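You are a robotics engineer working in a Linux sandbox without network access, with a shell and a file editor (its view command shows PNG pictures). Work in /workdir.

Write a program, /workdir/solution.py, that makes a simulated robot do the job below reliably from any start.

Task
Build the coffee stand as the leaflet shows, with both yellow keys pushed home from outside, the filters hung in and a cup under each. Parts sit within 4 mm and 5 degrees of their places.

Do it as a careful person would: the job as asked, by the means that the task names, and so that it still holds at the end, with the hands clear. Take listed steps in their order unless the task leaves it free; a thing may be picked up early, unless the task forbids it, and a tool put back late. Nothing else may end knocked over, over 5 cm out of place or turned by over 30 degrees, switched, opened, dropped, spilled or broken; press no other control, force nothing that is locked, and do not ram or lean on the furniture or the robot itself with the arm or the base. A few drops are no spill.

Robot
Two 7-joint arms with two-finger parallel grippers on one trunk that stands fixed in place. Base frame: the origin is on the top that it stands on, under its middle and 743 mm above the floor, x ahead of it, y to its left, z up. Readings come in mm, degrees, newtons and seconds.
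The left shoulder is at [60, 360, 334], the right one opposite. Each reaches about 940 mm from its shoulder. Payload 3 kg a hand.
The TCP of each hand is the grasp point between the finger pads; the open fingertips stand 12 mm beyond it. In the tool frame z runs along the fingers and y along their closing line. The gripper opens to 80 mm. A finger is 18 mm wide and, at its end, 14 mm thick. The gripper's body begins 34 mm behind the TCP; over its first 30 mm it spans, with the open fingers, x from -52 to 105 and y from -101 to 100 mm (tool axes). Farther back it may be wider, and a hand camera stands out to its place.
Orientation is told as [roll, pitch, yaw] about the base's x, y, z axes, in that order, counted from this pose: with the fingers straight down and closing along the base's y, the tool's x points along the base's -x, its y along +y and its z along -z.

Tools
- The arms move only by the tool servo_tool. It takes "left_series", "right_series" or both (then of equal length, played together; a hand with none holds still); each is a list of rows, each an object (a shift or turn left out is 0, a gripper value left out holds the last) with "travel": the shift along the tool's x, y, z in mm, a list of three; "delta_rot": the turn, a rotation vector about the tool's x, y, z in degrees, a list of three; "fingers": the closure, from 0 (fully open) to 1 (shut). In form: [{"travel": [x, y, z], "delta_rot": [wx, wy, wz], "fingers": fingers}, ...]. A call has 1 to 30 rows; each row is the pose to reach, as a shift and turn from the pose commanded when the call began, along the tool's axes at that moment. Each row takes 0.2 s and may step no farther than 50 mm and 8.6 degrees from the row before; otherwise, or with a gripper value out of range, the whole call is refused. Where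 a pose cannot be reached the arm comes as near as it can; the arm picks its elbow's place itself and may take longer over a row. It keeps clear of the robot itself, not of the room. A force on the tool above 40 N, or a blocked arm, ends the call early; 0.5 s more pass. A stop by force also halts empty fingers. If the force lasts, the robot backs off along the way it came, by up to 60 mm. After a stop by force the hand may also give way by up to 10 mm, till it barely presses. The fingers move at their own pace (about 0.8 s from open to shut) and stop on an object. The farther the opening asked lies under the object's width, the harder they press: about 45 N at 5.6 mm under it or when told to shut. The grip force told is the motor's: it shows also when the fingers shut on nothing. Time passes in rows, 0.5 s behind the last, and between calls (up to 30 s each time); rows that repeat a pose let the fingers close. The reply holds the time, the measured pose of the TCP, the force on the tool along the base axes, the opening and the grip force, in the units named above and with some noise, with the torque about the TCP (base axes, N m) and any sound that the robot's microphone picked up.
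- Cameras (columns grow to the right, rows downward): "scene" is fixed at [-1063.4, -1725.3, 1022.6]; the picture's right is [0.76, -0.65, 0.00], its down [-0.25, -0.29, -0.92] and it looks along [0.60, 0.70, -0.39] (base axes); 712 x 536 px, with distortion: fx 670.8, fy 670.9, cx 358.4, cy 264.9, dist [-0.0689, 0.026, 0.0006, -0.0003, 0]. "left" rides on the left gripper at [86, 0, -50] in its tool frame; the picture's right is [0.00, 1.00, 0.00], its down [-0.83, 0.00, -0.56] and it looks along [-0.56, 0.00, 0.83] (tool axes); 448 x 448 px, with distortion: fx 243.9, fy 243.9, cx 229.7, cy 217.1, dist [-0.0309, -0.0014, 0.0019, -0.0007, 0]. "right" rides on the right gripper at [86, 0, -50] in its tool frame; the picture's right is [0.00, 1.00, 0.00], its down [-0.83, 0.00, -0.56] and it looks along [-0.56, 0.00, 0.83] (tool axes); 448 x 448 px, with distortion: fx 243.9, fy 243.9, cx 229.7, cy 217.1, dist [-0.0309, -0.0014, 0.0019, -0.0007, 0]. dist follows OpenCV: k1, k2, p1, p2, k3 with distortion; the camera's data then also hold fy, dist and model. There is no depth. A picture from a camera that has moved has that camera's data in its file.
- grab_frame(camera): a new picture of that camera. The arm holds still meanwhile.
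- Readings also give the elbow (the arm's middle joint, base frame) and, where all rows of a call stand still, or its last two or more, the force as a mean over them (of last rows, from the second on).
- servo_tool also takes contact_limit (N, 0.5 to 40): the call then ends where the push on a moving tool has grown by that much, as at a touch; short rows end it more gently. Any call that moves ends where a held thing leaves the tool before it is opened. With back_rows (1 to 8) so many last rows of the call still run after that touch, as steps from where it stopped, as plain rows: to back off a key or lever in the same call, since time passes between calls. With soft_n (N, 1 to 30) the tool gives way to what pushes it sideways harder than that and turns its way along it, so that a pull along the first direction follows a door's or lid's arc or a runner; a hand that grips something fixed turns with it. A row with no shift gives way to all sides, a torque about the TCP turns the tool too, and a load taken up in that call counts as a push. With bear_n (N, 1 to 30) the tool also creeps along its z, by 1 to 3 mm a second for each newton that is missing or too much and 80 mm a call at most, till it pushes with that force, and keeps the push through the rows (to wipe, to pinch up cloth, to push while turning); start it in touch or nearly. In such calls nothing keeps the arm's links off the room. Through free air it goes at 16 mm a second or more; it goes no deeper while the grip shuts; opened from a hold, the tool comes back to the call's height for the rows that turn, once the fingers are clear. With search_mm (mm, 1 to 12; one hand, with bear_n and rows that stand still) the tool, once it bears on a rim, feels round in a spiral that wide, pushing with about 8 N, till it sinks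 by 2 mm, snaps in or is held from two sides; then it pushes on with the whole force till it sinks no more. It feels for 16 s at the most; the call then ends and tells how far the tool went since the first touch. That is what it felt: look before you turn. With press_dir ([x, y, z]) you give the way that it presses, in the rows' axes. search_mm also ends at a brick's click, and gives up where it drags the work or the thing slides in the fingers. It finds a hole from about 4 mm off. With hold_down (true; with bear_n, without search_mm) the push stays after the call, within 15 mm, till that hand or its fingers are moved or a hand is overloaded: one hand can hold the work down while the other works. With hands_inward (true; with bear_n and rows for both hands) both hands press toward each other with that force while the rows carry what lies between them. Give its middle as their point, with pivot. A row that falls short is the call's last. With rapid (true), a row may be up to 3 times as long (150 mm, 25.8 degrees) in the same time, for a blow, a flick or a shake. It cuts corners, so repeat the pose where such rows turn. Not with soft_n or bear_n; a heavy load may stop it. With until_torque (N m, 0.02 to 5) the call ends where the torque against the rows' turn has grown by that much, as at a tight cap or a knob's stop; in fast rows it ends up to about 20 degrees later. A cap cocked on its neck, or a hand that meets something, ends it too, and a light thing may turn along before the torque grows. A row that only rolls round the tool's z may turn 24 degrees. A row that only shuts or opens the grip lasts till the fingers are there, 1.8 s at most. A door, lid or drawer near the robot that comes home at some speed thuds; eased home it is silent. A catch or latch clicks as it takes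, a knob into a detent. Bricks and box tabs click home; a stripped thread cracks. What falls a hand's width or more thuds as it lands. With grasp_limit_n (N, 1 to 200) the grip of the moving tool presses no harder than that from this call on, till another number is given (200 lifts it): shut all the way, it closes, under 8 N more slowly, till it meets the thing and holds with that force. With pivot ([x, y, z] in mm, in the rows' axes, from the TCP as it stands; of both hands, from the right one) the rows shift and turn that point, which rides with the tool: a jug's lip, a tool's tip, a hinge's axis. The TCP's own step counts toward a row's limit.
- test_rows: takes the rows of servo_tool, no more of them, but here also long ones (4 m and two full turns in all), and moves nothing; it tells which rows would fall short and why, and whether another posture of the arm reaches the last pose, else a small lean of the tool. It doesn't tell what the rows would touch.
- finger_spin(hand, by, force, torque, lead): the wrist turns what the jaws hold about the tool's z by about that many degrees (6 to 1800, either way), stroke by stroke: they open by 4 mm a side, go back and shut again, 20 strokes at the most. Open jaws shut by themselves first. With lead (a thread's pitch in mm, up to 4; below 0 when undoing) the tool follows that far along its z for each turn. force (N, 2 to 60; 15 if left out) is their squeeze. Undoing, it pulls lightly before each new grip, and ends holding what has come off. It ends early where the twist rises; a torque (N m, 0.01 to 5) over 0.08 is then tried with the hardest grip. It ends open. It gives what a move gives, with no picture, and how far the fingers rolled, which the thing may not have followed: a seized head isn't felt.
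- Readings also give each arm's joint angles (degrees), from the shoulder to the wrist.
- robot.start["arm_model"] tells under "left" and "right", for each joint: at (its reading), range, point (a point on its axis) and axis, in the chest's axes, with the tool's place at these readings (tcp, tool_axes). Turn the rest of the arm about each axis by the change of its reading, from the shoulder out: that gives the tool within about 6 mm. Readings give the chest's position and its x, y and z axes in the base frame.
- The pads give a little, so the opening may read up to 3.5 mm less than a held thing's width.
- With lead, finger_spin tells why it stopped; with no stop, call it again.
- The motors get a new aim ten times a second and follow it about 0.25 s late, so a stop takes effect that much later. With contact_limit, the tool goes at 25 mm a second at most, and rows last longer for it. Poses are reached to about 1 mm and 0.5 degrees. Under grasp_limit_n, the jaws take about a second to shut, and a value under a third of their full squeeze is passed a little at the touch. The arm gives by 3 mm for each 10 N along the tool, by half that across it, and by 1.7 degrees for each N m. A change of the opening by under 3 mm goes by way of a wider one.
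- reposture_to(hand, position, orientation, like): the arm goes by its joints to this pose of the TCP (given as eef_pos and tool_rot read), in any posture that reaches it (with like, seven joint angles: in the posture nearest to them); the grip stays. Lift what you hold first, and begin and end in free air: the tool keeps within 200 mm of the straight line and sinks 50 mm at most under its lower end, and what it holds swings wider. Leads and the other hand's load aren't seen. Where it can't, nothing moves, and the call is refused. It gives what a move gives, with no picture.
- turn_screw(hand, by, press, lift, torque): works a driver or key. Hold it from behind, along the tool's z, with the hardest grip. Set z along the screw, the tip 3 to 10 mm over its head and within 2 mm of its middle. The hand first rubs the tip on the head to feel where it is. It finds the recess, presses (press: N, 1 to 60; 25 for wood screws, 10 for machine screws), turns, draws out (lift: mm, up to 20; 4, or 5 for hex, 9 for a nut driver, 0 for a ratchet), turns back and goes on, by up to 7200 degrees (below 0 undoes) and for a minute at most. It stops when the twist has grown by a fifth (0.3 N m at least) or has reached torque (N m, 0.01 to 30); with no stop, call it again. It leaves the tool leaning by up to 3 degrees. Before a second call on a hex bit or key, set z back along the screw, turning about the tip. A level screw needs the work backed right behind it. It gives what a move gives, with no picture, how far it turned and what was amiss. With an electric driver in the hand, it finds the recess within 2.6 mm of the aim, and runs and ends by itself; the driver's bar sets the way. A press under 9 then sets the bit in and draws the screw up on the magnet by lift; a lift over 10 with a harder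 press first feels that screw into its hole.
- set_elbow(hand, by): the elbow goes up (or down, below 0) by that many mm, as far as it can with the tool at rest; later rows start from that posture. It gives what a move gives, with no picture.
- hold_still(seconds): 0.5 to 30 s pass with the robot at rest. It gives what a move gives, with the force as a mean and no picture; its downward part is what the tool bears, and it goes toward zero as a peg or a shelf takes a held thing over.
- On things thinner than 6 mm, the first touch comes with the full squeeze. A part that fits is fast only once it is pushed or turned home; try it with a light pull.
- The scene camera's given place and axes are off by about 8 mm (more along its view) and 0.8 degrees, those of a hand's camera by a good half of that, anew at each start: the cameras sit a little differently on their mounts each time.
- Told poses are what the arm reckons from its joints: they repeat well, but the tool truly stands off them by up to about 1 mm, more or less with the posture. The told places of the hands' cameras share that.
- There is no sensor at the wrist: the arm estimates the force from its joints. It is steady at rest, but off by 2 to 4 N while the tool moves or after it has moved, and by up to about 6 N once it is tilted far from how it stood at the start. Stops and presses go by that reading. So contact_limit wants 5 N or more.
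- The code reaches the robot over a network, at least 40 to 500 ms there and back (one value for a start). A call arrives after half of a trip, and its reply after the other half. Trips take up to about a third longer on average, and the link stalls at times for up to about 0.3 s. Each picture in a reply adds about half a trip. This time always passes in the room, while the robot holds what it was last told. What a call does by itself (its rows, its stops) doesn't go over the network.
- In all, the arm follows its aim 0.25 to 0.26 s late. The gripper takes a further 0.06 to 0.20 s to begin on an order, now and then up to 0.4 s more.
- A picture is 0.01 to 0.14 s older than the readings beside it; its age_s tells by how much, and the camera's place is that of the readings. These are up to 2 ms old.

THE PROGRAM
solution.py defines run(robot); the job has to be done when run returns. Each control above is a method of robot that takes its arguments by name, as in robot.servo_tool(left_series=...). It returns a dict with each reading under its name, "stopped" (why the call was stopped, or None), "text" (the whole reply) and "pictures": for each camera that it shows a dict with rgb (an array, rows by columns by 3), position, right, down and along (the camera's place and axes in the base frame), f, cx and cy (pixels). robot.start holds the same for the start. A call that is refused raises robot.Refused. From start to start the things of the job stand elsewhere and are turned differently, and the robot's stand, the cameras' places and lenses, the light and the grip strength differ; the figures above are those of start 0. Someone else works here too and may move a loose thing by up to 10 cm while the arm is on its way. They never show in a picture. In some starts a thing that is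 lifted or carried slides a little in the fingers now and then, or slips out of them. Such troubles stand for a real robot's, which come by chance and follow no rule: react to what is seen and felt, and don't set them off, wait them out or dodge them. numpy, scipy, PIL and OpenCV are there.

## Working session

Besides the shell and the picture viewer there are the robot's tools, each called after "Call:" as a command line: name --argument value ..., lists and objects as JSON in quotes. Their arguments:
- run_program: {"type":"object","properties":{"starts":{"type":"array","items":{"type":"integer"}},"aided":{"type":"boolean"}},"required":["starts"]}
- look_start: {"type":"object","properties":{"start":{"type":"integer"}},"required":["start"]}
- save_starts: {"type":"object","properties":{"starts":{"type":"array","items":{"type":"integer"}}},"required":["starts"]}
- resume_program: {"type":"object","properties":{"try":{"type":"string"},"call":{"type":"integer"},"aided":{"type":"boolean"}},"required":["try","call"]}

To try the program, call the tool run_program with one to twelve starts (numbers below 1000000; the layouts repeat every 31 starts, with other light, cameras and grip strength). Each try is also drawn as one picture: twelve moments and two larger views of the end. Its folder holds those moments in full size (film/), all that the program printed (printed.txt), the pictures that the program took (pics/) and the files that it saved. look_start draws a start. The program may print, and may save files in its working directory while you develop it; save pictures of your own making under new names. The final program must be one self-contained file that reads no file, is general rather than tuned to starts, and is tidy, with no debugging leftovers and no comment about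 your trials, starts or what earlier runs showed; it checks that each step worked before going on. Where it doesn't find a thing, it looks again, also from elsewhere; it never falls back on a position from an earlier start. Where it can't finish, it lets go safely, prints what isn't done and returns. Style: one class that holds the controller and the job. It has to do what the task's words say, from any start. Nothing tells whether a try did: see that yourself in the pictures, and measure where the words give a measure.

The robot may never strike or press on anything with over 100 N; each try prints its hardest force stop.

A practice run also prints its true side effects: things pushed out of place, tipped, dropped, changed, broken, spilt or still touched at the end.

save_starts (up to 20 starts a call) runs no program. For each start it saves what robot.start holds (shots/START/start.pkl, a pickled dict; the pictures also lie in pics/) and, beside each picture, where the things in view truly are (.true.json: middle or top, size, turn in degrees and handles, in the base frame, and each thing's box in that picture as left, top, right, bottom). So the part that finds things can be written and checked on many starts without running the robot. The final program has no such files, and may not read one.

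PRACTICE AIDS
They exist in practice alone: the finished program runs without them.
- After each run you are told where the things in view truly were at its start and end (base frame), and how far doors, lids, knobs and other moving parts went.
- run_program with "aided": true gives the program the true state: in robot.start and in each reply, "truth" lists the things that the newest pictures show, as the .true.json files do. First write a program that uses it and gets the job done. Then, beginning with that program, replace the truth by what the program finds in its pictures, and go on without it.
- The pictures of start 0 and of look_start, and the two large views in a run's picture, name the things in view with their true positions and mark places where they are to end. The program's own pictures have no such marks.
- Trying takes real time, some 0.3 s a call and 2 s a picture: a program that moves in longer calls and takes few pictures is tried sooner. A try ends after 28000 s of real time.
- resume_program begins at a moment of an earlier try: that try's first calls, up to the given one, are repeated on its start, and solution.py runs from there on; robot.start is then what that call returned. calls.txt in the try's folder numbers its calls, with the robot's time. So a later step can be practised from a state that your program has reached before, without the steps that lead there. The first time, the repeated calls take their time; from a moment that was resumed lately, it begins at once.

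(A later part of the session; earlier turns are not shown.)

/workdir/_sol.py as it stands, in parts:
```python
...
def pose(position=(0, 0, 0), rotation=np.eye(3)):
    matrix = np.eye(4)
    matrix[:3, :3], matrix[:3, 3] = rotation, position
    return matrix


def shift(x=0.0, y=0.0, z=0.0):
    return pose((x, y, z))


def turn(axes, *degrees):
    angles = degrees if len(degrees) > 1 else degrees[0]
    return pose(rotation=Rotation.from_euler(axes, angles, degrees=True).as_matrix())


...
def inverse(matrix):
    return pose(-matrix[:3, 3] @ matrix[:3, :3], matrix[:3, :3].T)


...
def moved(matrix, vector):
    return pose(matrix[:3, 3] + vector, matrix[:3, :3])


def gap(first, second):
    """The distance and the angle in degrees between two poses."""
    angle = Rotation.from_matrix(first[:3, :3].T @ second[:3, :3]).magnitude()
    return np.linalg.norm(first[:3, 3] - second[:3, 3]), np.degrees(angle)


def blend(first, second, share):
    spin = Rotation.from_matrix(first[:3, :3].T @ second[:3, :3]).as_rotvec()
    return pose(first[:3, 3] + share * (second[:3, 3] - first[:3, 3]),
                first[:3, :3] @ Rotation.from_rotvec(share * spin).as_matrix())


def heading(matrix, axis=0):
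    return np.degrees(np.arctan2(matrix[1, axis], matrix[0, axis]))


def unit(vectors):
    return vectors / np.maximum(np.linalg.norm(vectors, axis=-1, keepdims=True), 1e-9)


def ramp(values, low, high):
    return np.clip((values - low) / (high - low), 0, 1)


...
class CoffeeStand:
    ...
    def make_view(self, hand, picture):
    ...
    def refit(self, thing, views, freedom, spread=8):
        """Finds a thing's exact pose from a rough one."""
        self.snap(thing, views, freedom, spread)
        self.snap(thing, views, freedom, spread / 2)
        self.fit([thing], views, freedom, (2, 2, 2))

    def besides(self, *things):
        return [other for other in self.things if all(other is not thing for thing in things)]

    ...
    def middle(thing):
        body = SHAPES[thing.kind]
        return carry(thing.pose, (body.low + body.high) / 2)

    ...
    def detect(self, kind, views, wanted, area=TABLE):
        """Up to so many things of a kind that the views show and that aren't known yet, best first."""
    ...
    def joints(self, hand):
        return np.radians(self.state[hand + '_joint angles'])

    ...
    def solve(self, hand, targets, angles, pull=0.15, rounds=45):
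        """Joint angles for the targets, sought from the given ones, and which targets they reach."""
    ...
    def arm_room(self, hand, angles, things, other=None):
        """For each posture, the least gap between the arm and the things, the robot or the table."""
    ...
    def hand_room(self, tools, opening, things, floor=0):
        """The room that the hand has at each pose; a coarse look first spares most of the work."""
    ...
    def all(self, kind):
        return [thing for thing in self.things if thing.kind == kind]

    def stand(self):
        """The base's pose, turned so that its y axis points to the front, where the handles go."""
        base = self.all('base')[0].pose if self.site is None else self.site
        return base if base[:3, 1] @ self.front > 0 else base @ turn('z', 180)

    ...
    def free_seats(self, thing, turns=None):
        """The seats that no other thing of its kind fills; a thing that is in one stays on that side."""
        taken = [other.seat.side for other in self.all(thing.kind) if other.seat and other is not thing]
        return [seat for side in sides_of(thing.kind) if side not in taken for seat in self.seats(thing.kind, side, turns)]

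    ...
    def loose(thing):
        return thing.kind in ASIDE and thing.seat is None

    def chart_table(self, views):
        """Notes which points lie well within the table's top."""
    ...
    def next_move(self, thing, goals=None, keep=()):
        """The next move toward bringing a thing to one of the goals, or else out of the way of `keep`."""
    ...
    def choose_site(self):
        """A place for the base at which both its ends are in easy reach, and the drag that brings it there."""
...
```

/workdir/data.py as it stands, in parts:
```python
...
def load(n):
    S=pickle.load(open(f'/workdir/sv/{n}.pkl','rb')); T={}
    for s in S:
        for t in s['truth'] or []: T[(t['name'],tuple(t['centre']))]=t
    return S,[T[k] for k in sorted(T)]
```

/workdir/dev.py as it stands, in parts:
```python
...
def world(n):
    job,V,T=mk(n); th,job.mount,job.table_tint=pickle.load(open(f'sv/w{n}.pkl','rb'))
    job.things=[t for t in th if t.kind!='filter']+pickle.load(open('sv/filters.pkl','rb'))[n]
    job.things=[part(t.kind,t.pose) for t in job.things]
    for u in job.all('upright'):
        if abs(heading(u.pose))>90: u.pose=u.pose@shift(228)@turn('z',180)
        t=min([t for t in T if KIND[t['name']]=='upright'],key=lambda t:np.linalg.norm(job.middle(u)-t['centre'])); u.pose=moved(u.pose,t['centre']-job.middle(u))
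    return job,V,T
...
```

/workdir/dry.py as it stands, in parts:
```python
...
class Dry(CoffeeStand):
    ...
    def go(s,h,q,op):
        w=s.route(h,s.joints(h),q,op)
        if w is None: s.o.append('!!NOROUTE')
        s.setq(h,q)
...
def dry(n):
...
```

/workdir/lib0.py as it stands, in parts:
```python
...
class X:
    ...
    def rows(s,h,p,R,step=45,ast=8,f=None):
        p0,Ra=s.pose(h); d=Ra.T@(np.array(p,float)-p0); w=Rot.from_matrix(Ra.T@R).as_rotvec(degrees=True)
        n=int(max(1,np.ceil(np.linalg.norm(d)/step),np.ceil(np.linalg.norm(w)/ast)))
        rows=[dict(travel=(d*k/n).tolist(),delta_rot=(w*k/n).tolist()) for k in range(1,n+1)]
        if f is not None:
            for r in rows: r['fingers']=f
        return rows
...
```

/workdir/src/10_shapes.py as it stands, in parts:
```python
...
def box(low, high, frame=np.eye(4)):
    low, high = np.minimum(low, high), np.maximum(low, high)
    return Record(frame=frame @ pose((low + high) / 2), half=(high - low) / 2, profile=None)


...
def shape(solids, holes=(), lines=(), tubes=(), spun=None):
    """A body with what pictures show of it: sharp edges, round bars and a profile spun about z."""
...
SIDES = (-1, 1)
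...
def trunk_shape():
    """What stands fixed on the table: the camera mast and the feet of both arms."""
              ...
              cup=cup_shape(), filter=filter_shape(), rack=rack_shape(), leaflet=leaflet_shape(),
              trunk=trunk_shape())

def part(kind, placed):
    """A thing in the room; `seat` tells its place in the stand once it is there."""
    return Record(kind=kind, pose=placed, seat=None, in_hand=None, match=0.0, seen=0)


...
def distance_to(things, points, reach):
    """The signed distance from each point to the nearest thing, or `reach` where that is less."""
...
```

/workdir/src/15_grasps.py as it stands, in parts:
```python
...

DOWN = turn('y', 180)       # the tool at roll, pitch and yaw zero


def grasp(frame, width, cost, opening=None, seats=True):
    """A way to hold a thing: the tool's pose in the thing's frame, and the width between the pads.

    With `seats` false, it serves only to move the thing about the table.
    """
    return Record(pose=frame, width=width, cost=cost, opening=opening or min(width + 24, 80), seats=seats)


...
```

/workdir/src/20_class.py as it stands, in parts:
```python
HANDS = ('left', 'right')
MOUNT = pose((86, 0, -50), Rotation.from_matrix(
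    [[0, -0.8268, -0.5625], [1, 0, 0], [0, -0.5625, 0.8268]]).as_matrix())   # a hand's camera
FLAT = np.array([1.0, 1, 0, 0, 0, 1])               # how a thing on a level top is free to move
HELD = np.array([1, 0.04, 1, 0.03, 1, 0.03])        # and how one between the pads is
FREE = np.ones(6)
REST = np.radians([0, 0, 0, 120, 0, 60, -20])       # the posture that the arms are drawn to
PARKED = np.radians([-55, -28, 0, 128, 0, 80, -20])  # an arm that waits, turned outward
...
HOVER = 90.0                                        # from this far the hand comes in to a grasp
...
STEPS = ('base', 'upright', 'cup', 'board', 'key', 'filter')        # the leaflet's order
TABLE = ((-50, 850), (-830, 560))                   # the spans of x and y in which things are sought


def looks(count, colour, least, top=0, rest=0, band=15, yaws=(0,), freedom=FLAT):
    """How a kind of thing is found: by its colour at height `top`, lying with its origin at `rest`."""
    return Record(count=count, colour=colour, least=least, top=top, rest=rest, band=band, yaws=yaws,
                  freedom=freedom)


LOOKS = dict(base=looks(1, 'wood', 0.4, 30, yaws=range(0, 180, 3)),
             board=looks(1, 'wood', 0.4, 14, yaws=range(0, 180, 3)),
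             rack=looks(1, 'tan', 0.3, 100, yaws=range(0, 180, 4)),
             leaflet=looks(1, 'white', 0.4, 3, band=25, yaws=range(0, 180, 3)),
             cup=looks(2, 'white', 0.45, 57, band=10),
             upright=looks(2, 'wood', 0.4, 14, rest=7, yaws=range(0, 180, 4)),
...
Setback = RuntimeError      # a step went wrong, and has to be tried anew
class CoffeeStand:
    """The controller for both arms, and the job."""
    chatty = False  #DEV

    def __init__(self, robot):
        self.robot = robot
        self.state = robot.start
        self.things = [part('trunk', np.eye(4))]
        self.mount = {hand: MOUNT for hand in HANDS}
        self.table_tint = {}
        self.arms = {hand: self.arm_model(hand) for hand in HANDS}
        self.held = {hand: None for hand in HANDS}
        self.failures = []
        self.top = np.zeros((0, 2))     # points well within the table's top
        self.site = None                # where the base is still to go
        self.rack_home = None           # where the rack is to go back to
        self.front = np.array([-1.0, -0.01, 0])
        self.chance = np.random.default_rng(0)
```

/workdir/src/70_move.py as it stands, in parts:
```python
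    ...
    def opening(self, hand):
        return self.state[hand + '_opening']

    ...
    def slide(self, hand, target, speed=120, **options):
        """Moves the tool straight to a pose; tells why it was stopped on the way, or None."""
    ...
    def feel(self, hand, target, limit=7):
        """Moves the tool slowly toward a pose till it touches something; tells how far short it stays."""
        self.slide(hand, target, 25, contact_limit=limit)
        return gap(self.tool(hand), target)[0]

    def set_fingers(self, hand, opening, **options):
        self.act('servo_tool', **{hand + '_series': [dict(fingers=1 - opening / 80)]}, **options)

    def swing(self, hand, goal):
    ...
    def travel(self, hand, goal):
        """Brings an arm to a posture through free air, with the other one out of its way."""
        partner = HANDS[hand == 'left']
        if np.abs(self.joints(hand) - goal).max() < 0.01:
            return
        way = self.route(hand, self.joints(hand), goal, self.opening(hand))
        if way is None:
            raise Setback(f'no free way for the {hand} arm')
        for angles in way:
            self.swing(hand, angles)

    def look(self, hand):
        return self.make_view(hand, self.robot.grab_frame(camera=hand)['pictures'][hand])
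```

View /workdir/start0/pics/000_scene.png

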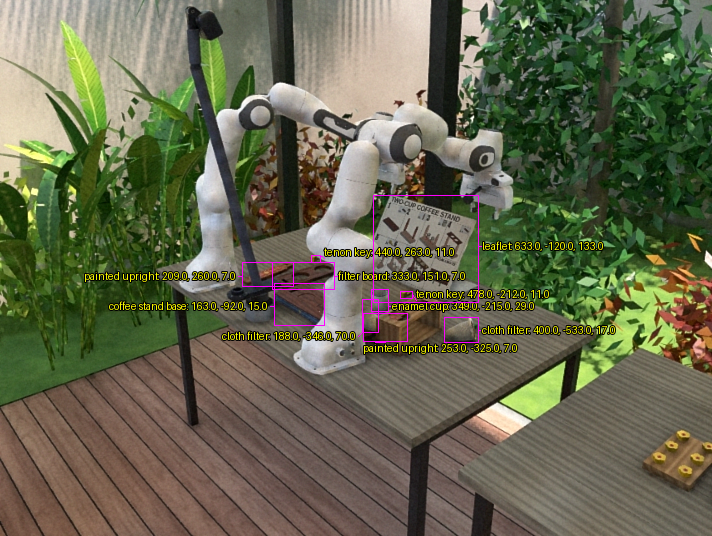

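```bash
cd /workdir; cat plan2d.py; python3 -c "
import cv2,numpy as np
ims=[cv2.imread(f'v/dry{n}.png') for n in (0,2,10,13)]
print(ims[0].shape)
cv2.imwrite('v/m.png',np.vstack(ims))"
```

```text
from dev import *
COL=dict(base=(60,60,160),board=(80,110,200),upright=(200,120,0),key=(0,200,255),cup=(255,0,255),filter=(0,150,0),rack=(0,100,140),leaflet=(120,120,120),trunk=(190,190,190))
def draw(things,label='',s=0.5,extra=None):
    W,H=int(1400*s),int(850*s); im=np.full((H,W,3),255,np.uint8)
    f=lambda p:np.c_[(560-p[:,1])*s,(800-p[:,0])*s].round().astype(int)
    for k in ('trunk','leaflet','base','board','upright','rack','cup','key','filter'):
        for t in things:
            if t.kind!=k: continue
            if k=='trunk':
                p=carry(t.pose,surface(SHAPES[k],30)); p=p[p[:,2]<130]
            elif k=='filter': p=carry(t.pose,surface(SHAPES[k],5))
            else: p=carry(t.pose,SHAPES[k].points[::2])
            u=f(p); ok=(u[:,0]>=0)&(u[:,0]<W)&(u[:,1]>=0)&(u[:,1]<H)
            im[u[ok,1],u[ok,0]]=COL[k]
            if k=='filter':
                u=f(carry(t.pose,[(60,0,8),(106,0,8)])); cv2.line(im,tuple(u[0].tolist()),tuple(u[1].tolist()),(0,90,0),4)
                cv2.putText(im,'%d'%carry(t.pose,(83,0,8))[2],tuple(u[1].tolist()),0,0.4,(0,0,255),1)
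    if extra is not None:
        u=f(extra); ok=(u[:,0]>=0)&(u[:,0]<W)&(u[:,1]>=0)&(u[:,1]<H); im[u[ok,1],u[ok,0]]=(0,0,0)
    cv2.putText(im,label,(5,20),0,0.7,(0,0,0),2); cv2.rectangle(im,(0,0),(W-1,H-1),(0,0,0))
    return im
if __name__=='__main__':
    ims=[draw(world(int(n))[0].things,n,0.45) for n in sys.argv[1:]]
    while len(ims)%3: ims.append(ims[0]*0+255)
    cv2.imwrite('v/m.png',np.vstack([np.hstack(ims[i:i+3]) for i in range(0,len(ims),3)]))
(382, 1260, 3)
```

View /workdir/v/m.png

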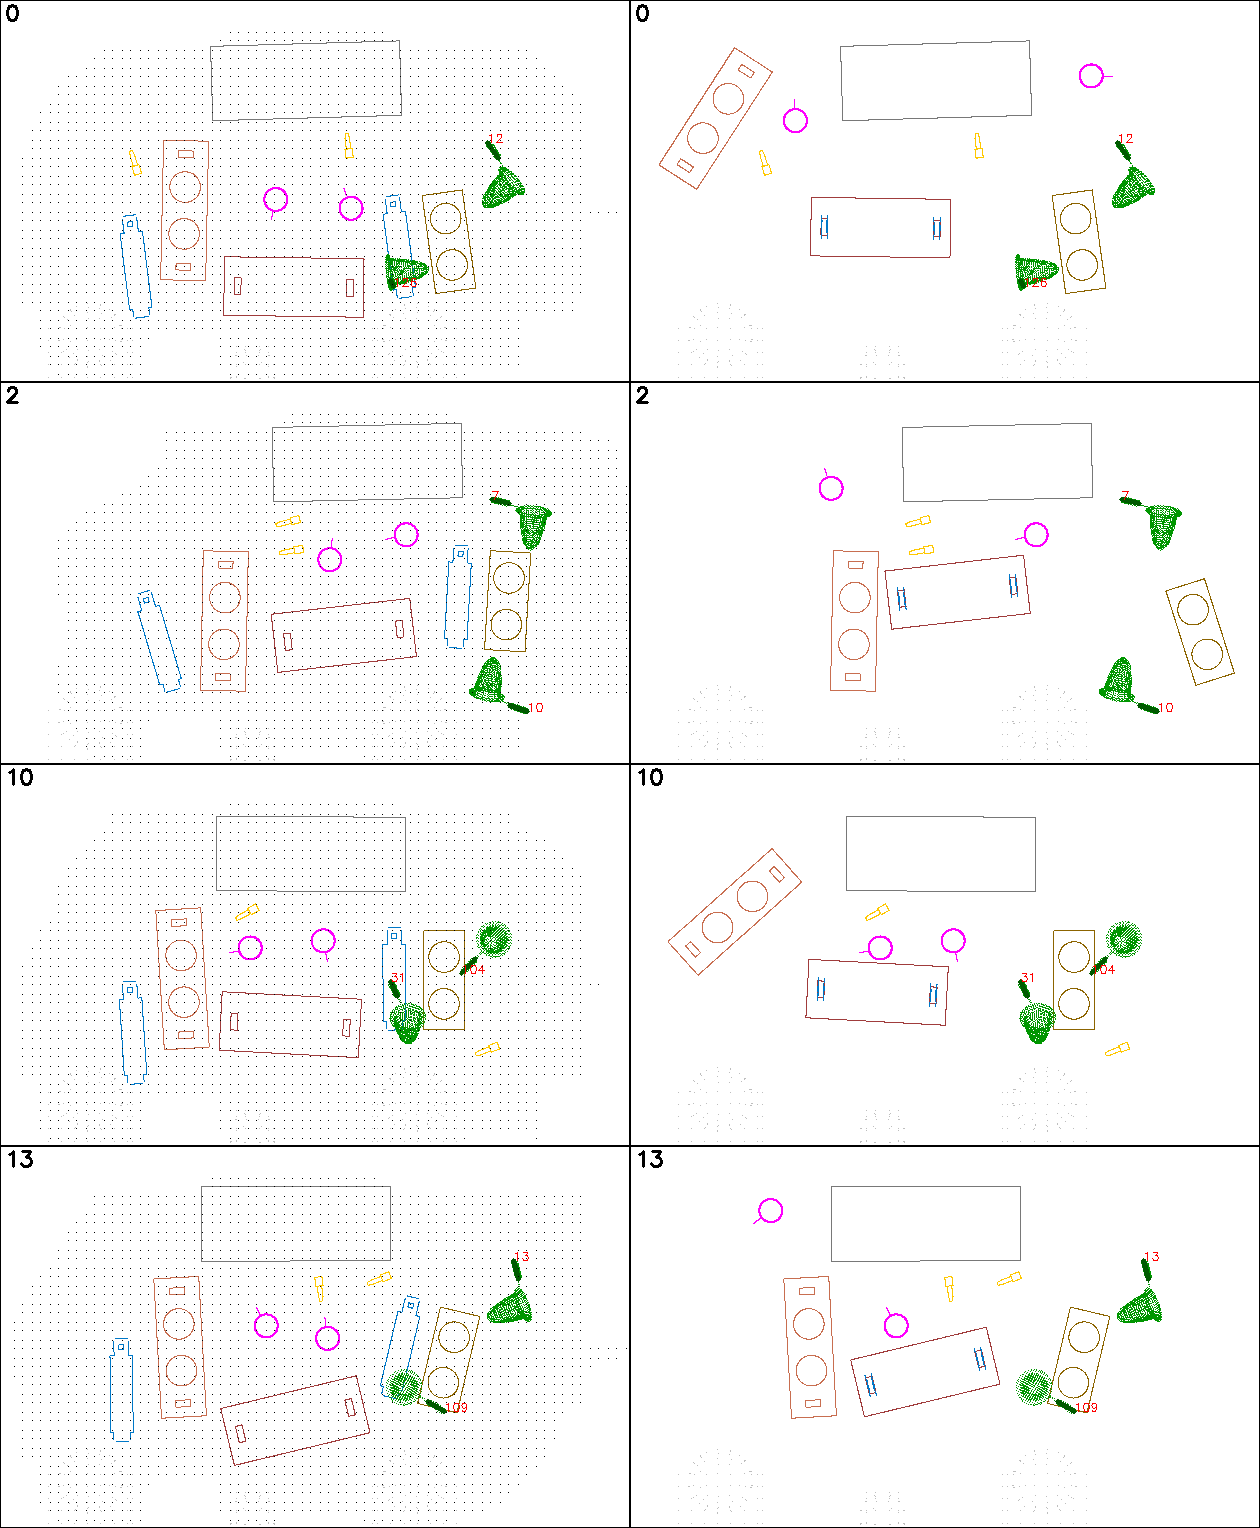

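```bash
cd /workdir
cat > src/80_look.py <<'E'

    # ---------------------------------------------------------------------- looking around

    def view_from(self, hand, posture):
        self.go(hand, posture)
        return self.look(hand)

    def survey(self):
        """Views of the whole table, taken from above all that may stand on it."""
        known, views = self.things, []
        self.things = known + [part('clutter', np.eye(4))]
        try:
            for hand, eye, pitch, yaw in SURVEY:
                tool = pose(eye) @ turn('yz', pitch, yaw) @ DOWN @ pose(-MOUNT[:3, 3])
                postures, costs = self.postures(hand, [tool])
                self.set_fingers(hand, 80)
                views.append(self.view_from(hand, postures[0, 0]))
        finally:
            self.things = known
        return views

    def inspect(self, point, count=3, distance=300):
        """Views of a point from sides that are open, each from another direction."""
        eyes = [pose(point) @ turn('zyz', roll, slant, around) @ DOWN @ shift(z=-distance)
                for slant, step in ((8, 120), (25, 45), (42, 45)) for around in range(0, 360, step)
                for roll in range(0, 360, 60)]
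        tools = np.array([eye @ inverse(MOUNT) for eye in eyes])
        tools = tools[(tools[:, 2, 2] < -0.7) & (self.hand_room(tools, 80, self.things) > 14)]
        options = []
        for hand in HANDS:
            postures, costs = (each[:, 0] for each in self.postures(hand, tools))
            fine = (costs < np.inf) & (self.arm_room(hand, postures, self.things, PARKED) > 15)
            for tool, posture, cost in zip(tools[fine], postures[fine], costs[fine]):
                eye = (tool @ MOUNT)[:3, 3]
                hidden = distance_to(self.things, np.linspace(point, eye, 30)[5:], 15).min() < 12
                options.append(Record(hand=hand, posture=posture, way=unit(eye - point), cost=cost + 4 * hidden))
        views = []
        while options and len(views) < count:
            options.sort(key=lambda o: -o.cost - 0.5 * np.abs(o.posture - self.joints(o.hand)).max())
            best = options.pop()
            try:
                views.append(self.view_from(best.hand, best.posture))
            except Setback:
                continue
            for option in options:
                option.cost += 4 * ramp(option.way @ best.way, 0.8, 0.98)
        return views

    def glance(self, hand, offset):
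        """A view from a little to the side of where the hand is, if there is room for that."""
        here, things = self.tool(hand), self.besides(self.held[hand])
        tools = np.array([here @ pose(np.multiply(offset, side)) for side in SIDES])
        postures, reached = self.solve(hand, tools, np.tile(self.joints(hand), (2, 1)), pull=0, rounds=12)
        rooms = reached * np.minimum(self.hand_room(tools, self.opening(hand), things), self.arm_room(hand, postures, things))
        if rooms.max() < 10:
            return []
        self.slide(hand, tools[np.argmax(rooms)])
        view = self.look(hand)
        self.slide(hand, here)
        return [view]

    def confirm(self, thing, views, freedom=None, spread=8):
        """Refits a thing to the views; tells whether they show it near where it was thought to be."""
        before = thing.pose
        self.refit(thing, views, LOOKS[thing.kind].freedom if freedom is None else freedom, spread)
        self.note('confirm', thing.kind, round(float(thing.match), 2), int(thing.seen), np.round(gap(before, thing.pose), 1))  #DEV
        if thing.match < LOOKS[thing.kind].least:
            thing.pose = before
        return thing.pose is not before

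    def seek(self, thing):
        """Finds a thing that may have moved: where it was, then around there. If not, it is forgotten."""
        place = self.middle(thing)
        views = self.inspect(place)
        if not self.confirm(thing, views):
            self.things = self.besides(thing)
            self.things += self.detect(thing.kind, views, 1, [(x - 190, x + 190) for x in place[:2]])
        thing.sure = True
E
cat > src/85_hands.py <<'E'

    # ------------------------------------------------------------- taking and setting down

    def take(self, move):
        """Looks at a thing from close by, and closes the fingers on it."""
        hand, thing, chosen = move.hand, move.thing, move.grasp
        self.go(hand, move.taking(), chosen.opening)
        planned, views = thing.pose, [self.look(hand)]
        if thing.kind == 'filter':
            views += self.glance(hand, (0, 45, 0))
        if not self.confirm(thing, views):
            thing.sure = False
            raise Setback(f'the {thing.kind} is not where it was')
        tool = thing.pose @ chosen.pose
        if np.any(np.greater(gap(planned @ chosen.pose, tool), (7, 7))):
            raise Setback(f'the {thing.kind} has moved')
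        self.attempt = (hand, thing.kind, chosen.pose)
        self.slide(hand, tool @ shift(z=-max(35, chosen.depth + 12)), 80)
        thing.sure = False
        if self.feel(hand, tool) > 3:
            raise Setback(f'the hand met something on its way to the {thing.kind}')
        self.set_fingers(hand, 0)
        if abs(self.opening(hand) + 1 - chosen.width) > 4:
            raise Setback(f'the fingers missed the {thing.kind}')
        thing.in_hand, thing.seat, self.held[hand] = inverse(chosen.pose), None, thing

    def check_hold(self, hand):
        """Makes sure that the hand still holds its thing, and sees how it sits there; returns the view."""
        thing, view = self.held[hand], self.look(hand)
        if not self.confirm(thing, [view], GRIPPED if thing.kind == 'filter' else HELD):
            self.note('!! in-hand fit failed')  #DEV
        thing.in_hand = inverse(view.tool) @ thing.pose
        return view

    def bring(self, hand, placed):
        """The tool's pose that puts the held thing at a pose."""
        return placed @ inverse(self.held[hand].in_hand)

    def lift(self, move):
        hand, start = move.hand, self.tool(move.hand)
        self.feel(hand, moved(start, move.way[0]), 25)
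        self.slide(hand, moved(start, move.way[-1]), 80)

    def release(self, hand, opening):
        """Lets go, and backs the hand off."""
        thing, self.held[hand] = self.held[hand], None
        self.set_fingers(hand, opening)
        start = self.tool(hand)
        self.slide(hand, start @ shift(z=-25), 40)
        self.slide(hand, start @ shift(z=-HOVER))
        return thing

    def press(self, hand, direction, force, rows=6, **options):
        """Pushes along a direction with a force, for so many rows."""
        along = (direction @ self.tool(hand)[:3, :3]).tolist()
        self.act('servo_tool', **{hand + '_series': [{}] * rows}, bear_n=force, press_dir=along, **options)

    def follow_stand(self, anchor, views):
        """Sets the whole stand to where the views show one of its parts."""
        before = anchor.pose
        if self.confirm(anchor, views, FLAT, 4):
            change = anchor.pose @ inverse(before)
            for thing in self.besides(anchor):
                if thing.seat or thing.kind == 'base':
                    thing.pose = change @ thing.pose

    def aim(self, move):
        """Looks at the held thing and at the stand; returns the pose that the thing is to reach."""
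        view = self.check_hold(move.hand)
        if move.goal.place is None:
            return move.goal.pose
        self.follow_stand(self.all('board' if move.thing.kind in ('key', 'filter') else 'base')[0], [view])
        return self.stand() @ move.goal.place

    def join(self, hand, placed, direction, force):
        """Feels the held thing into a joint and pushes it home."""
        def short():
            return (placed - self.held[hand].pose)[:3, 3] @ direction
        self.feel(hand, moved(self.bring(hand, placed), 3 * direction), 8)
        self.note('join short', short())  #DEV
        if short() > 4:
            self.press(hand, direction, force, search_mm=4)
            self.note('join short after search', short())  #DEV
        self.press(hand, direction, force)
        self.note('join short after press', short(), (self.held[hand].pose - placed)[:3, 3])  #DEV
        self.feel(hand, moved(self.tool(hand), -8 * direction), 6)  #DEV
        self.note('pulled', short())  #DEV
        self.press(hand, direction, force)  #DEV
        if short() > 2.5:
            raise Setback(f'the {self.held[hand].kind} does not go home')

    def set_down(self, move):
        hand, thing, goal = move.hand, move.thing, move.goal
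        self.go(hand, move.setting)
        placed = self.aim(move)
        self.slide(hand, self.bring(hand, moved(placed, goal.way[1])), 60)
        if goal.place is not None:
            placed = self.aim(move)
            self.slide(hand, self.bring(hand, moved(placed, goal.way[1])), 60)
        if goal.place is not None and thing.kind == 'key':
            out = goal.way[1] * [1, 1, 0]
            self.feel(hand, self.bring(hand, moved(placed, out - [0, 0, 2])), 6)
            level = thing.pose[2, 3] - placed[2, 3]
            self.note('key level', level)  #DEV
            self.slide(hand, moved(self.tool(hand), (0, 0, 0.5)))
            self.join(hand, moved(placed, (0, 0, level + 0.5)), -unit(out), 10)
        elif goal.place is not None and thing.kind in ('upright', 'board'):
            self.join(hand, placed, -UP, 20)
        else:
            self.note('down short', self.feel(hand, self.bring(hand, moved(placed, -4 * UP)), 6) - 4)  #DEV
        self.release(hand, move.grasp.opening)
        thing.pose = goal.after @ inverse(goal.pose) @ thing.pose
        thing.seat = goal if goal.place is not None else None
        views = [self.look(hand)]
        thing.sure = self.confirm(thing, views, FREE if thing.seat else None)
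        self.note('set', thing.kind, np.round(gap(thing.pose, placed), 1))  #DEV
        if thing.seat:
            thing.pose = self.stand() @ goal.place

    def perform(self, move):
        self.note('MOVE', move.thing.kind, move.hand, 'to', move.goal.side, move.goal.final, move.goal.pose[:3, 3], 'cost', round(move.cost, 1))  #DEV
        if move.thing.kind == 'rack' and self.rack_home is None:
            self.rack_home = move.thing.pose
        self.take(move)
        self.lift(move)
        self.set_down(move)
        self.attempt = None

    def drag(self, pickup):
        """Slides the base along the table to its site."""
        hand, base = pickup.hand, pickup.thing
        self.take(pickup)
        target = self.bring(hand, pose(self.site[:3, 3], base.pose[:3, :3]))
        for _ in range(6):
            self.slide(hand, blend(self.tool(hand), target, min(80 / max(gap(self.tool(hand), target)[0], 1), 1)), 15)
            if gap(self.tool(hand), target)[0] < 10:
                break
        self.release(hand, pickup.grasp.opening)
        base.pose, self.site = pose(base.pose[:3, 3] * [1, 1, 0]) @ turn('z', heading(base.pose)), None
        base.sure = self.confirm(base, [self.look(hand)])
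        self.attempt = None
E
cat > src/90_job.py <<'E'

    # ----------------------------------------------------------------------------- the job

    def place_base(self):
        """Clears the way to a site that both arms can work at, or brings the base there."""
        base, site = self.all('base')[0], self.choose_site()
        if site.offset is None:
            self.site, self.sited = None, True
            return
        self.site, blockers = moved(base.pose, site.offset), site.blockers
        if not blockers:
            others = self.besides(base)
            pickups = self.pickups(base, others, [t for t in others if self.loose(t)], [site.offset, site.offset + 60 * UP])
            pickup = next((p for p in pickups if p.taking() is not None), None)
            if pickup and not pickup.blockers:
                self.drag(pickup)
                self.sited = True
                return
            blockers = pickup.blockers if pickup else []
        move = next(filter(None, map(self.next_move, blockers)), None)
        if move is None:
            raise Setback('the base cannot be brought within reach')
        self.perform(move)

    def advance(self):
        """Does the next thing that is to be done; tells whether there was one."""
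        for thing in list(self.things):
            if not thing.sure:
                self.seek(thing)
        if not self.sited:
            self.place_base()
            return True
        for kind in STEPS[1:]:
            todo = [t for t in self.all(kind) if not (t.seat and t.seat.final)]
            if todo:
                moves = [self.next_move(t, self.free_seats(t)) for t in [t for t in todo if t.seat] or todo]
                if not any(moves):
                    raise Setback(f'no way to put a {kind} in its place')
                self.perform(min(filter(None, moves), key=lambda move: move.cost))
                return True
        return False

    def recover(self):
        if self.attempt:
            self.failures.append(self.attempt)
        for hand in HANDS:
            if self.held[hand] or self.attempt and self.attempt[0] == hand:
                raise SystemExit  #DEV
        self.attempt = None

    def build(self):
        setbacks = 0
        while setbacks < 4:
            self.checkpoint()  #DEV
            try:
                if not self.advance():
                    break
            except Setback as setback:
                print(setback)
                self.note('SETBACK', setback)  #DEV
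                setbacks += 1
                self.recover()
        for hand in HANDS:
            self.travel(hand, PARKED)
E
python3 - <<'E'
import re
def sub(f,a,b,c=1):
    s=open(f).read(); assert a in s,(f,a); open(f,'w').write(s.replace(a,b) if c==0 else s.replace(a,b,c))
sub('src/10_shapes.py',"trunk=trunk_shape())","trunk=trunk_shape(), clutter=shape([box((140, -900, 0), (900, 600, 270))]))")
sub('src/10_shapes.py',"seat=None, in_hand=None, match=0.0, seen=0)","seat=None, in_hand=None, sure=True, match=0.0, seen=0)")
sub('src/15_grasps.py',"DOWN = turn('y', 180)       # the tool at roll, pitch and yaw zero\n","DOWN = turn('y', 180)       # the tool at roll, pitch and yaw zero\nUP = np.array([0, 0, 1.0])\n")
sub('src/15_grasps.py',"opening=opening or min(width + 24, 80), seats=seats)","opening=opening or min(width + 24, 80), seats=seats, depth=28)")
sub('src/20_class.py',"FREE = np.ones(6)\n","GRIPPED = np.array([1, 0.3, 1, 1, 1, 0.3])          # or one that is held by a round bar\nFREE = np.ones(6)\n")
sub('src/20_class.py',"TABLE = ((-50, 850), (-830, 560))                   # the spans of x and y in which things are sought\n","""TABLE = ((-50, 850), (-830, 560))                   # the spans of x and y in which things are sought
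SURVEY = [('left', (330, 60, 450), 24, 0), ('left', (330, -30, 400), 15, 70),    # the camera's place, pitch and yaw
          ('left', (330, 300, 450), 24, 0), ('left', (300, 220, 400), 0, -80),
          ('right', (330, -170, 450), 24, 0), ('right', (300, -250, 420), 10, -80),
          ('right', (330, -430, 450), 24, 0), ('right', (400, -430, 420), 0, 0),
          ('right', (300, -380, 400), 0, 80), ('right', (480, -620, 450), 34, 0),
          ('right', (330, -660, 450), 24, 0), ('right', (150, -660, 450), 28, -70)]
""")
sub('src/20_class.py',"        self.failures = []\n","        self.attempt, self.failures = None, []\n        self.sited = False\n")
sub('src/20_class.py',"    chatty = False  #DEV\n","    chatty = False  #DEV\n    def note(self, *a): pass  #DEV\n    def checkpoint(self): pass  #DEV\n")
sub('src/70_move.py',"""        self.act('servo_tool', **{hand + '_series': [dict(fingers=1 - opening / 80)]}, **options)
""","""        if abs(opening - self.opening(hand)) > 1:
            self.act('servo_tool', **{hand + '_series': [dict(fingers=1 - opening / 80)]}, **options)
""")
sub('src/70_move.py','''        """Brings an arm to a posture through free air, with the other one out of its way."""
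        partner = HANDS[hand == 'left']
''','''        """Brings an arm to a posture through free air."""
''')
sub('src/70_move.py',"    def look(self, hand):",'''    def go(self, hand, goal, opening=None):
        """Brings an arm to a posture, after the other one has got out of its way."""
        self.travel(HANDS[hand == 'left'], PARKED)
        if opening:
            self.set_fingers(hand, opening)
        self.travel(hand, goal)

    def look(self, hand):''')
sub('src/70_move.py',".max() < 0.01:",".max() < 0.03:")
E
cat > devhook.py <<'E'
# ---- dev only
import sys, time, pickle, os, traceback, json, warnings
np.set_printoptions(precision=1, suppress=True, linewidth=200)
class Dev(CoffeeStand):
    def __init__(self, robot):
        self.logf = open('log.txt', 'w'); self.t0 = time.time(); self.ncall = 0; self.truth = robot.start.get('truth')
        if robot.start['t'] > 0.01:
            d, c = open('/workdir/resume.txt').read().split()
            vars(self).update(pickle.load(open('/workdir/runs/%s/ck%s.pkl' % (d, c), 'rb')))
            self.robot = robot; self.resumed = True; self.state = dict(self.state, **robot.start)
        else:
            self.resumed = False
            super().__init__(robot)
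    def checkpoint(self):
        d = {k: v for k, v in vars(self).items() if k not in ('robot', 'logf', 't0', 'resumed')}
        d['state'] = {k: v for k, v in self.state.items() if k != 'pictures'}
        pickle.dump(d, open('ck%d.pkl' % self.ncall, 'wb')); self.log('CHECKPOINT', self.ncall)
    def log(self, *a):
        print('[%d %.0fs r%.0f]' % (self.ncall, self.state['t'], time.time() - self.t0), *[round(float(x), 2) if isinstance(x, float) else x for x in a], file=self.logf, flush=True)
    def note(self, *a):
        self.log(*a)
        if a[0] == 'set' and self.truth:
            key = dict(filter='cloth', board='board', base='base').get(a[1], a[1])
            self.log('    truth', [(t['centre'], t['yaw'], t.get('tilt')) for t in self.truth if key in t['name']], [(t['centre'], t['yaw']) for t in self.truth if 'base' in t['name']])
    def act(self, control, **k):
        self.ncall += 1
        h = k.get('hand') or ('left' if 'left_series' in k else 'right')
        try:
            r = super().act(control, **k)
        except self.robot.Refused as e:
            self.log(' ', control, h, 'REFUSED', e); raise
        s = self.state
        extra = ' '.join('%s=%s' % (a[:6], b) for a, b in k.items() if a not in ('hand', 'left_series', 'right_series', 'position', 'orientation', 'like', 'press_dir'))
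        if control == 'reposture_to': extra = 'dq=%.0f' % np.abs(np.array(k['like']) - s[h + '_joint angles']).max()
        snd = [l for l in s['text'].splitlines() if 'sound' in l.lower() or 'heard' in l.lower() or 'micro' in l.lower()]
        self.log(' ', control[:5], h[0], extra, np.array(s[h + '_eef_pos']), 'F', np.array(s[h + '_contact_force']), 'op', s[h + '_opening'], (r or '').replace('the force on the tool changed by as much as was asked', 'TOUCH'), *snd)
        if self.chatty or 'search_mm' in k: self.log('     TEXT', s['text'][:260].replace('\n', ' | '))
        return r
    def look(self, hand):
        self.ncall += 1
        r = self.robot.grab_frame(camera=hand); self.truth = r.get('truth')
        shot = dict(cam=hand, pic=r['pictures'][hand], st={k: v for k, v in self.state.items() if k != 'pictures'}, truth=r.get('truth'), call=self.ncall,
                    things=[Record(**vars(t)) for t in self.things], mount=dict(self.mount), tint=dict(self.table_tint), held={h: next((i for i, t in enumerate(self.things) if t is self.held[h]), None) for h in HANDS})
        pickle.dump(shot, open('shot%03d.pkl' % self.ncall, 'wb'))
        self.log('  look', hand[0])
        return self.make_view(hand, r['pictures'][hand])
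    def load_world(self, n):
        self.things, self.mount, self.table_tint, self.top = pickle.load(open('/workdir/sv/full%d.pkl' % n, 'rb'))
        self.things = [part(t.kind, t.pose) for t in self.things]
def start_no():
    return int(os.getcwd().split('start')[-1].split('_')[0])
def run(robot):
    job = Dev(robot)
    pickle.dump({k: v for k, v in robot.start.items() if k != 'pictures'}, open('start.pkl', 'wb'))
    try:
        main(job)
    except (Exception, SystemExit):
        job.log(traceback.format_exc()); print(traceback.format_exc()[-400:])
def main(job):
    job.build()
E
cat > e3.py <<'E'
def main(job):
    if not job.resumed: job.load_world(start_no())
    job.build()
E
cat > mkfull.py <<'E'
from dev import *
for n in range(31):
    job,V,T=world(n); job.chart_table(V); pickle.dump((job.things,job.mount,job.table_tint,job.top),open(f'sv/full{n}.pkl','wb'))
E
python3 mkfull.py; python3 build.py e3.py; df -h /workdir | tail -1
```

```text
/dev/vda        252G  2.3G   79G   3% /
```

Call:
run_program --starts '[1,23,12]' --aided true

```text
start 1: the program ran to its end; ended at 362 s after 237 calls; force stops 0; side effects: none; picture: runs/012_start1/film.png
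truly, at the start (base frame, mm): coffee stand base middle [219.0, -206.0, 15.0], turned -85.0 degrees; filter board middle [343.0, 45.0, 7.0], turned 1.0 degrees; painted upright middle [344.0, 199.0, 7.0], turned -2.0 degrees; tenon key middle [494.0, -105.0, 11.0], turned -172.0 degrees; enamel cup middle [404.0, -76.0, 29.0], turned -68.0 degrees; cloth filter middle [46.0, -688.0, 17.0], turned 147.0 degrees; painted upright middle [384.0, -429.0, 7.0], turned 10.0 degrees; tenon key middle [364.0, -208.0, 11.0], turned 0.0 degrees; enamel cup middle [395.0, -267.0, 29.0], turned 170.0 degrees; cloth filter middle [291.0, -680.0, 17.0], turned -6.0 degrees; leaflet middle [639.0, -200.0, 133.0], turned -90.0 degrees; filter drying rack middle [189.0, -563.0, 50.0], turned -92.0 degrees
truly, at the end (base frame, mm): coffee stand base middle [300.0, -39.0, 15.0], turned -86.0 degrees; filter board middle [300.0, -39.0, 207.0], turned -86.0 degrees; painted upright middle [291.0, 85.0, 124.0], turned 94.0 degrees; tenon key middle [291.0, 91.0, 225.0], turned 94.0 degrees; enamel cup middle [293.0, -90.0, 56.0], turned -178.0 degrees; cloth filter middle [46.0, -688.0, 17.0], turned 147.0 degrees; painted upright middle [309.0, -164.0, 124.0], turned -86.0 degrees; tenon key middle [505.0, -554.0, 11.0], turned -127.0 degrees; enamel cup middle [285.0, 11.0, 56.0], turned -174.0 degrees; cloth filter middle [291.0, -680.0, 17.0], turned -6.0 degrees; filter drying rack middle [189.0, -563.0, 50.0], turned -92.0 degrees
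no way to put a key in its place
no way to put a key in its place
no way to put a key in its place
no way to put a key in its place

start 23: the program ran to its end; ended at 338 s after 236 calls; force stops 6, the hardest at 40 N; side effects: none; picture: runs/012_start23/film.png
truly, at the start (base frame, mm): coffee stand base middle [228.0, -45.0, 15.0], turned -64.0 degrees; filter board middle [321.0, 201.0, 7.0], turned -1.0 degrees; painted upright middle [312.0, 316.0, 7.0], turned -5.0 degrees; tenon key middle [444.0, 73.0, 11.0], turned 31.0 degrees; enamel cup middle [453.0, -5.0, 29.0], turned 95.0 degrees; cloth filter middle [226.0, -454.0, 65.0], turned -87.0 degrees; painted upright middle [303.0, -294.0, 7.0], turned -1.0 degrees; tenon key middle [503.0, -303.0, 11.0], turned 80.0 degrees; enamel cup middle [412.0, -197.0, 29.0], turned 103.0 degrees; cloth filter middle [329.0, -447.0, 65.0], turned -87.0 degrees; leaflet middle [637.0, -63.0, 133.0], turned -89.0 degrees; filter drying rack middle [276.0, -419.0, 50.0], turned -87.0 degrees
truly, at the end (base frame, mm): coffee stand base middle [251.0, -49.0, 15.0], turned -64.0 degrees; filter board middle [252.0, -49.0, 207.0], turned -64.0 degrees; painted upright middle [197.0, 63.0, 124.0], turned 116.0 degrees; enamel cup middle [264.0, -100.0, 56.0], turned -155.0 degrees; cloth filter middle [226.0, -454.0, 65.0], turned -87.0 degrees; painted upright middle [307.0, -161.0, 124.0], turned 116.0 degrees; tenon key middle [466.0, -277.0, 11.0], turned -134.0 degrees; enamel cup middle [218.0, -8.0, 56.0], turned -152.0 degrees; cloth filter middle [329.0, -447.0, 65.0], turned -87.0 degrees
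no free way for the left arm
no way to put a key in its place
no way to put a key in its place
no way to put a key in its place

start 12: the program ran to its end; ended at 201 s after 115 calls; force stops 3, the hardest at 40 N; side effects: dripper post right is still touched; picture: runs/012_start12/film.png
truly, at the start (base frame, mm): coffee stand base middle [264.0, -95.0, 15.0], turned -86.0 degrees; filter board middle [364.0, 143.0, 7.0], turned 1.0 degrees; painted upright middle [356.0, 297.0, 7.0], turned 9.0 degrees; tenon key middle [455.0, 19.0, 11.0], turned 166.0 degrees; enamel cup middle [450.0, -62.0, 29.0], turned -138.0 degrees; cloth filter middle [180.0, -544.0, 17.0], turned 152.0 degrees; painted upright middle [322.0, -309.0, 7.0], turned 52.0 degrees; tenon key middle [502.0, -155.0, 11.0], turned -161.0 degrees; enamel cup middle [411.0, -172.0, 29.0], turned 69.0 degrees; cloth filter middle [277.0, -360.0, 27.0], turned 0.0 degrees; leaflet middle [644.0, -89.0, 133.0], turned -89.0 degrees; filter drying rack middle [347.0, -482.0, 50.0], turned -102.0 degrees
truly, at the end (base frame, mm): coffee stand base middle [315.0, -85.0, 15.0], turned -86.0 degrees; filter board middle [364.0, 143.0, 7.0], turned 1.0 degrees; painted upright middle [306.0, 40.0, 124.0], turned 94.0 degrees; tenon key middle [455.0, 19.0, 11.0], turned 166.0 degrees; enamel cup middle [450.0, -62.0, 29.0], turned -138.0 degrees; cloth filter middle [180.0, -544.0, 17.0], turned 152.0 degrees; painted upright middle [325.0, -217.0, 144.0], turned -86.0 degrees; tenon key middle [502.0, -155.0, 11.0], turned -161.0 degrees; enamel cup middle [637.0, 271.0, 29.0], turned -47.0 degrees; cloth filter middle [626.0, -471.0, 17.0], turned -64.0 degrees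; filter drying rack middle [346.0, -482.0, 50.0], turned -102.0 degrees; leaflet middle [644.0, -89.0, 133.0], turned -89.0 degrees
the upright does not go home
 exception, another exception occurred:

Traceback (most recent call last):
  File "solution.py", line 1815, in run
    main(job)
    ~~~~^^^^^
  File "solution.py", line 1824, in main
    job.build()
    ~~~~~~~~~^^
  File "solution.py", line 1755, in build
    self.recover()
    ~~~~~~~~~~~~^^
  File "solution.py", line 1741, in recover
    raise SystemExit  #DEV
    ^^^^^^^^^^^^^^^^
SystemExit
```

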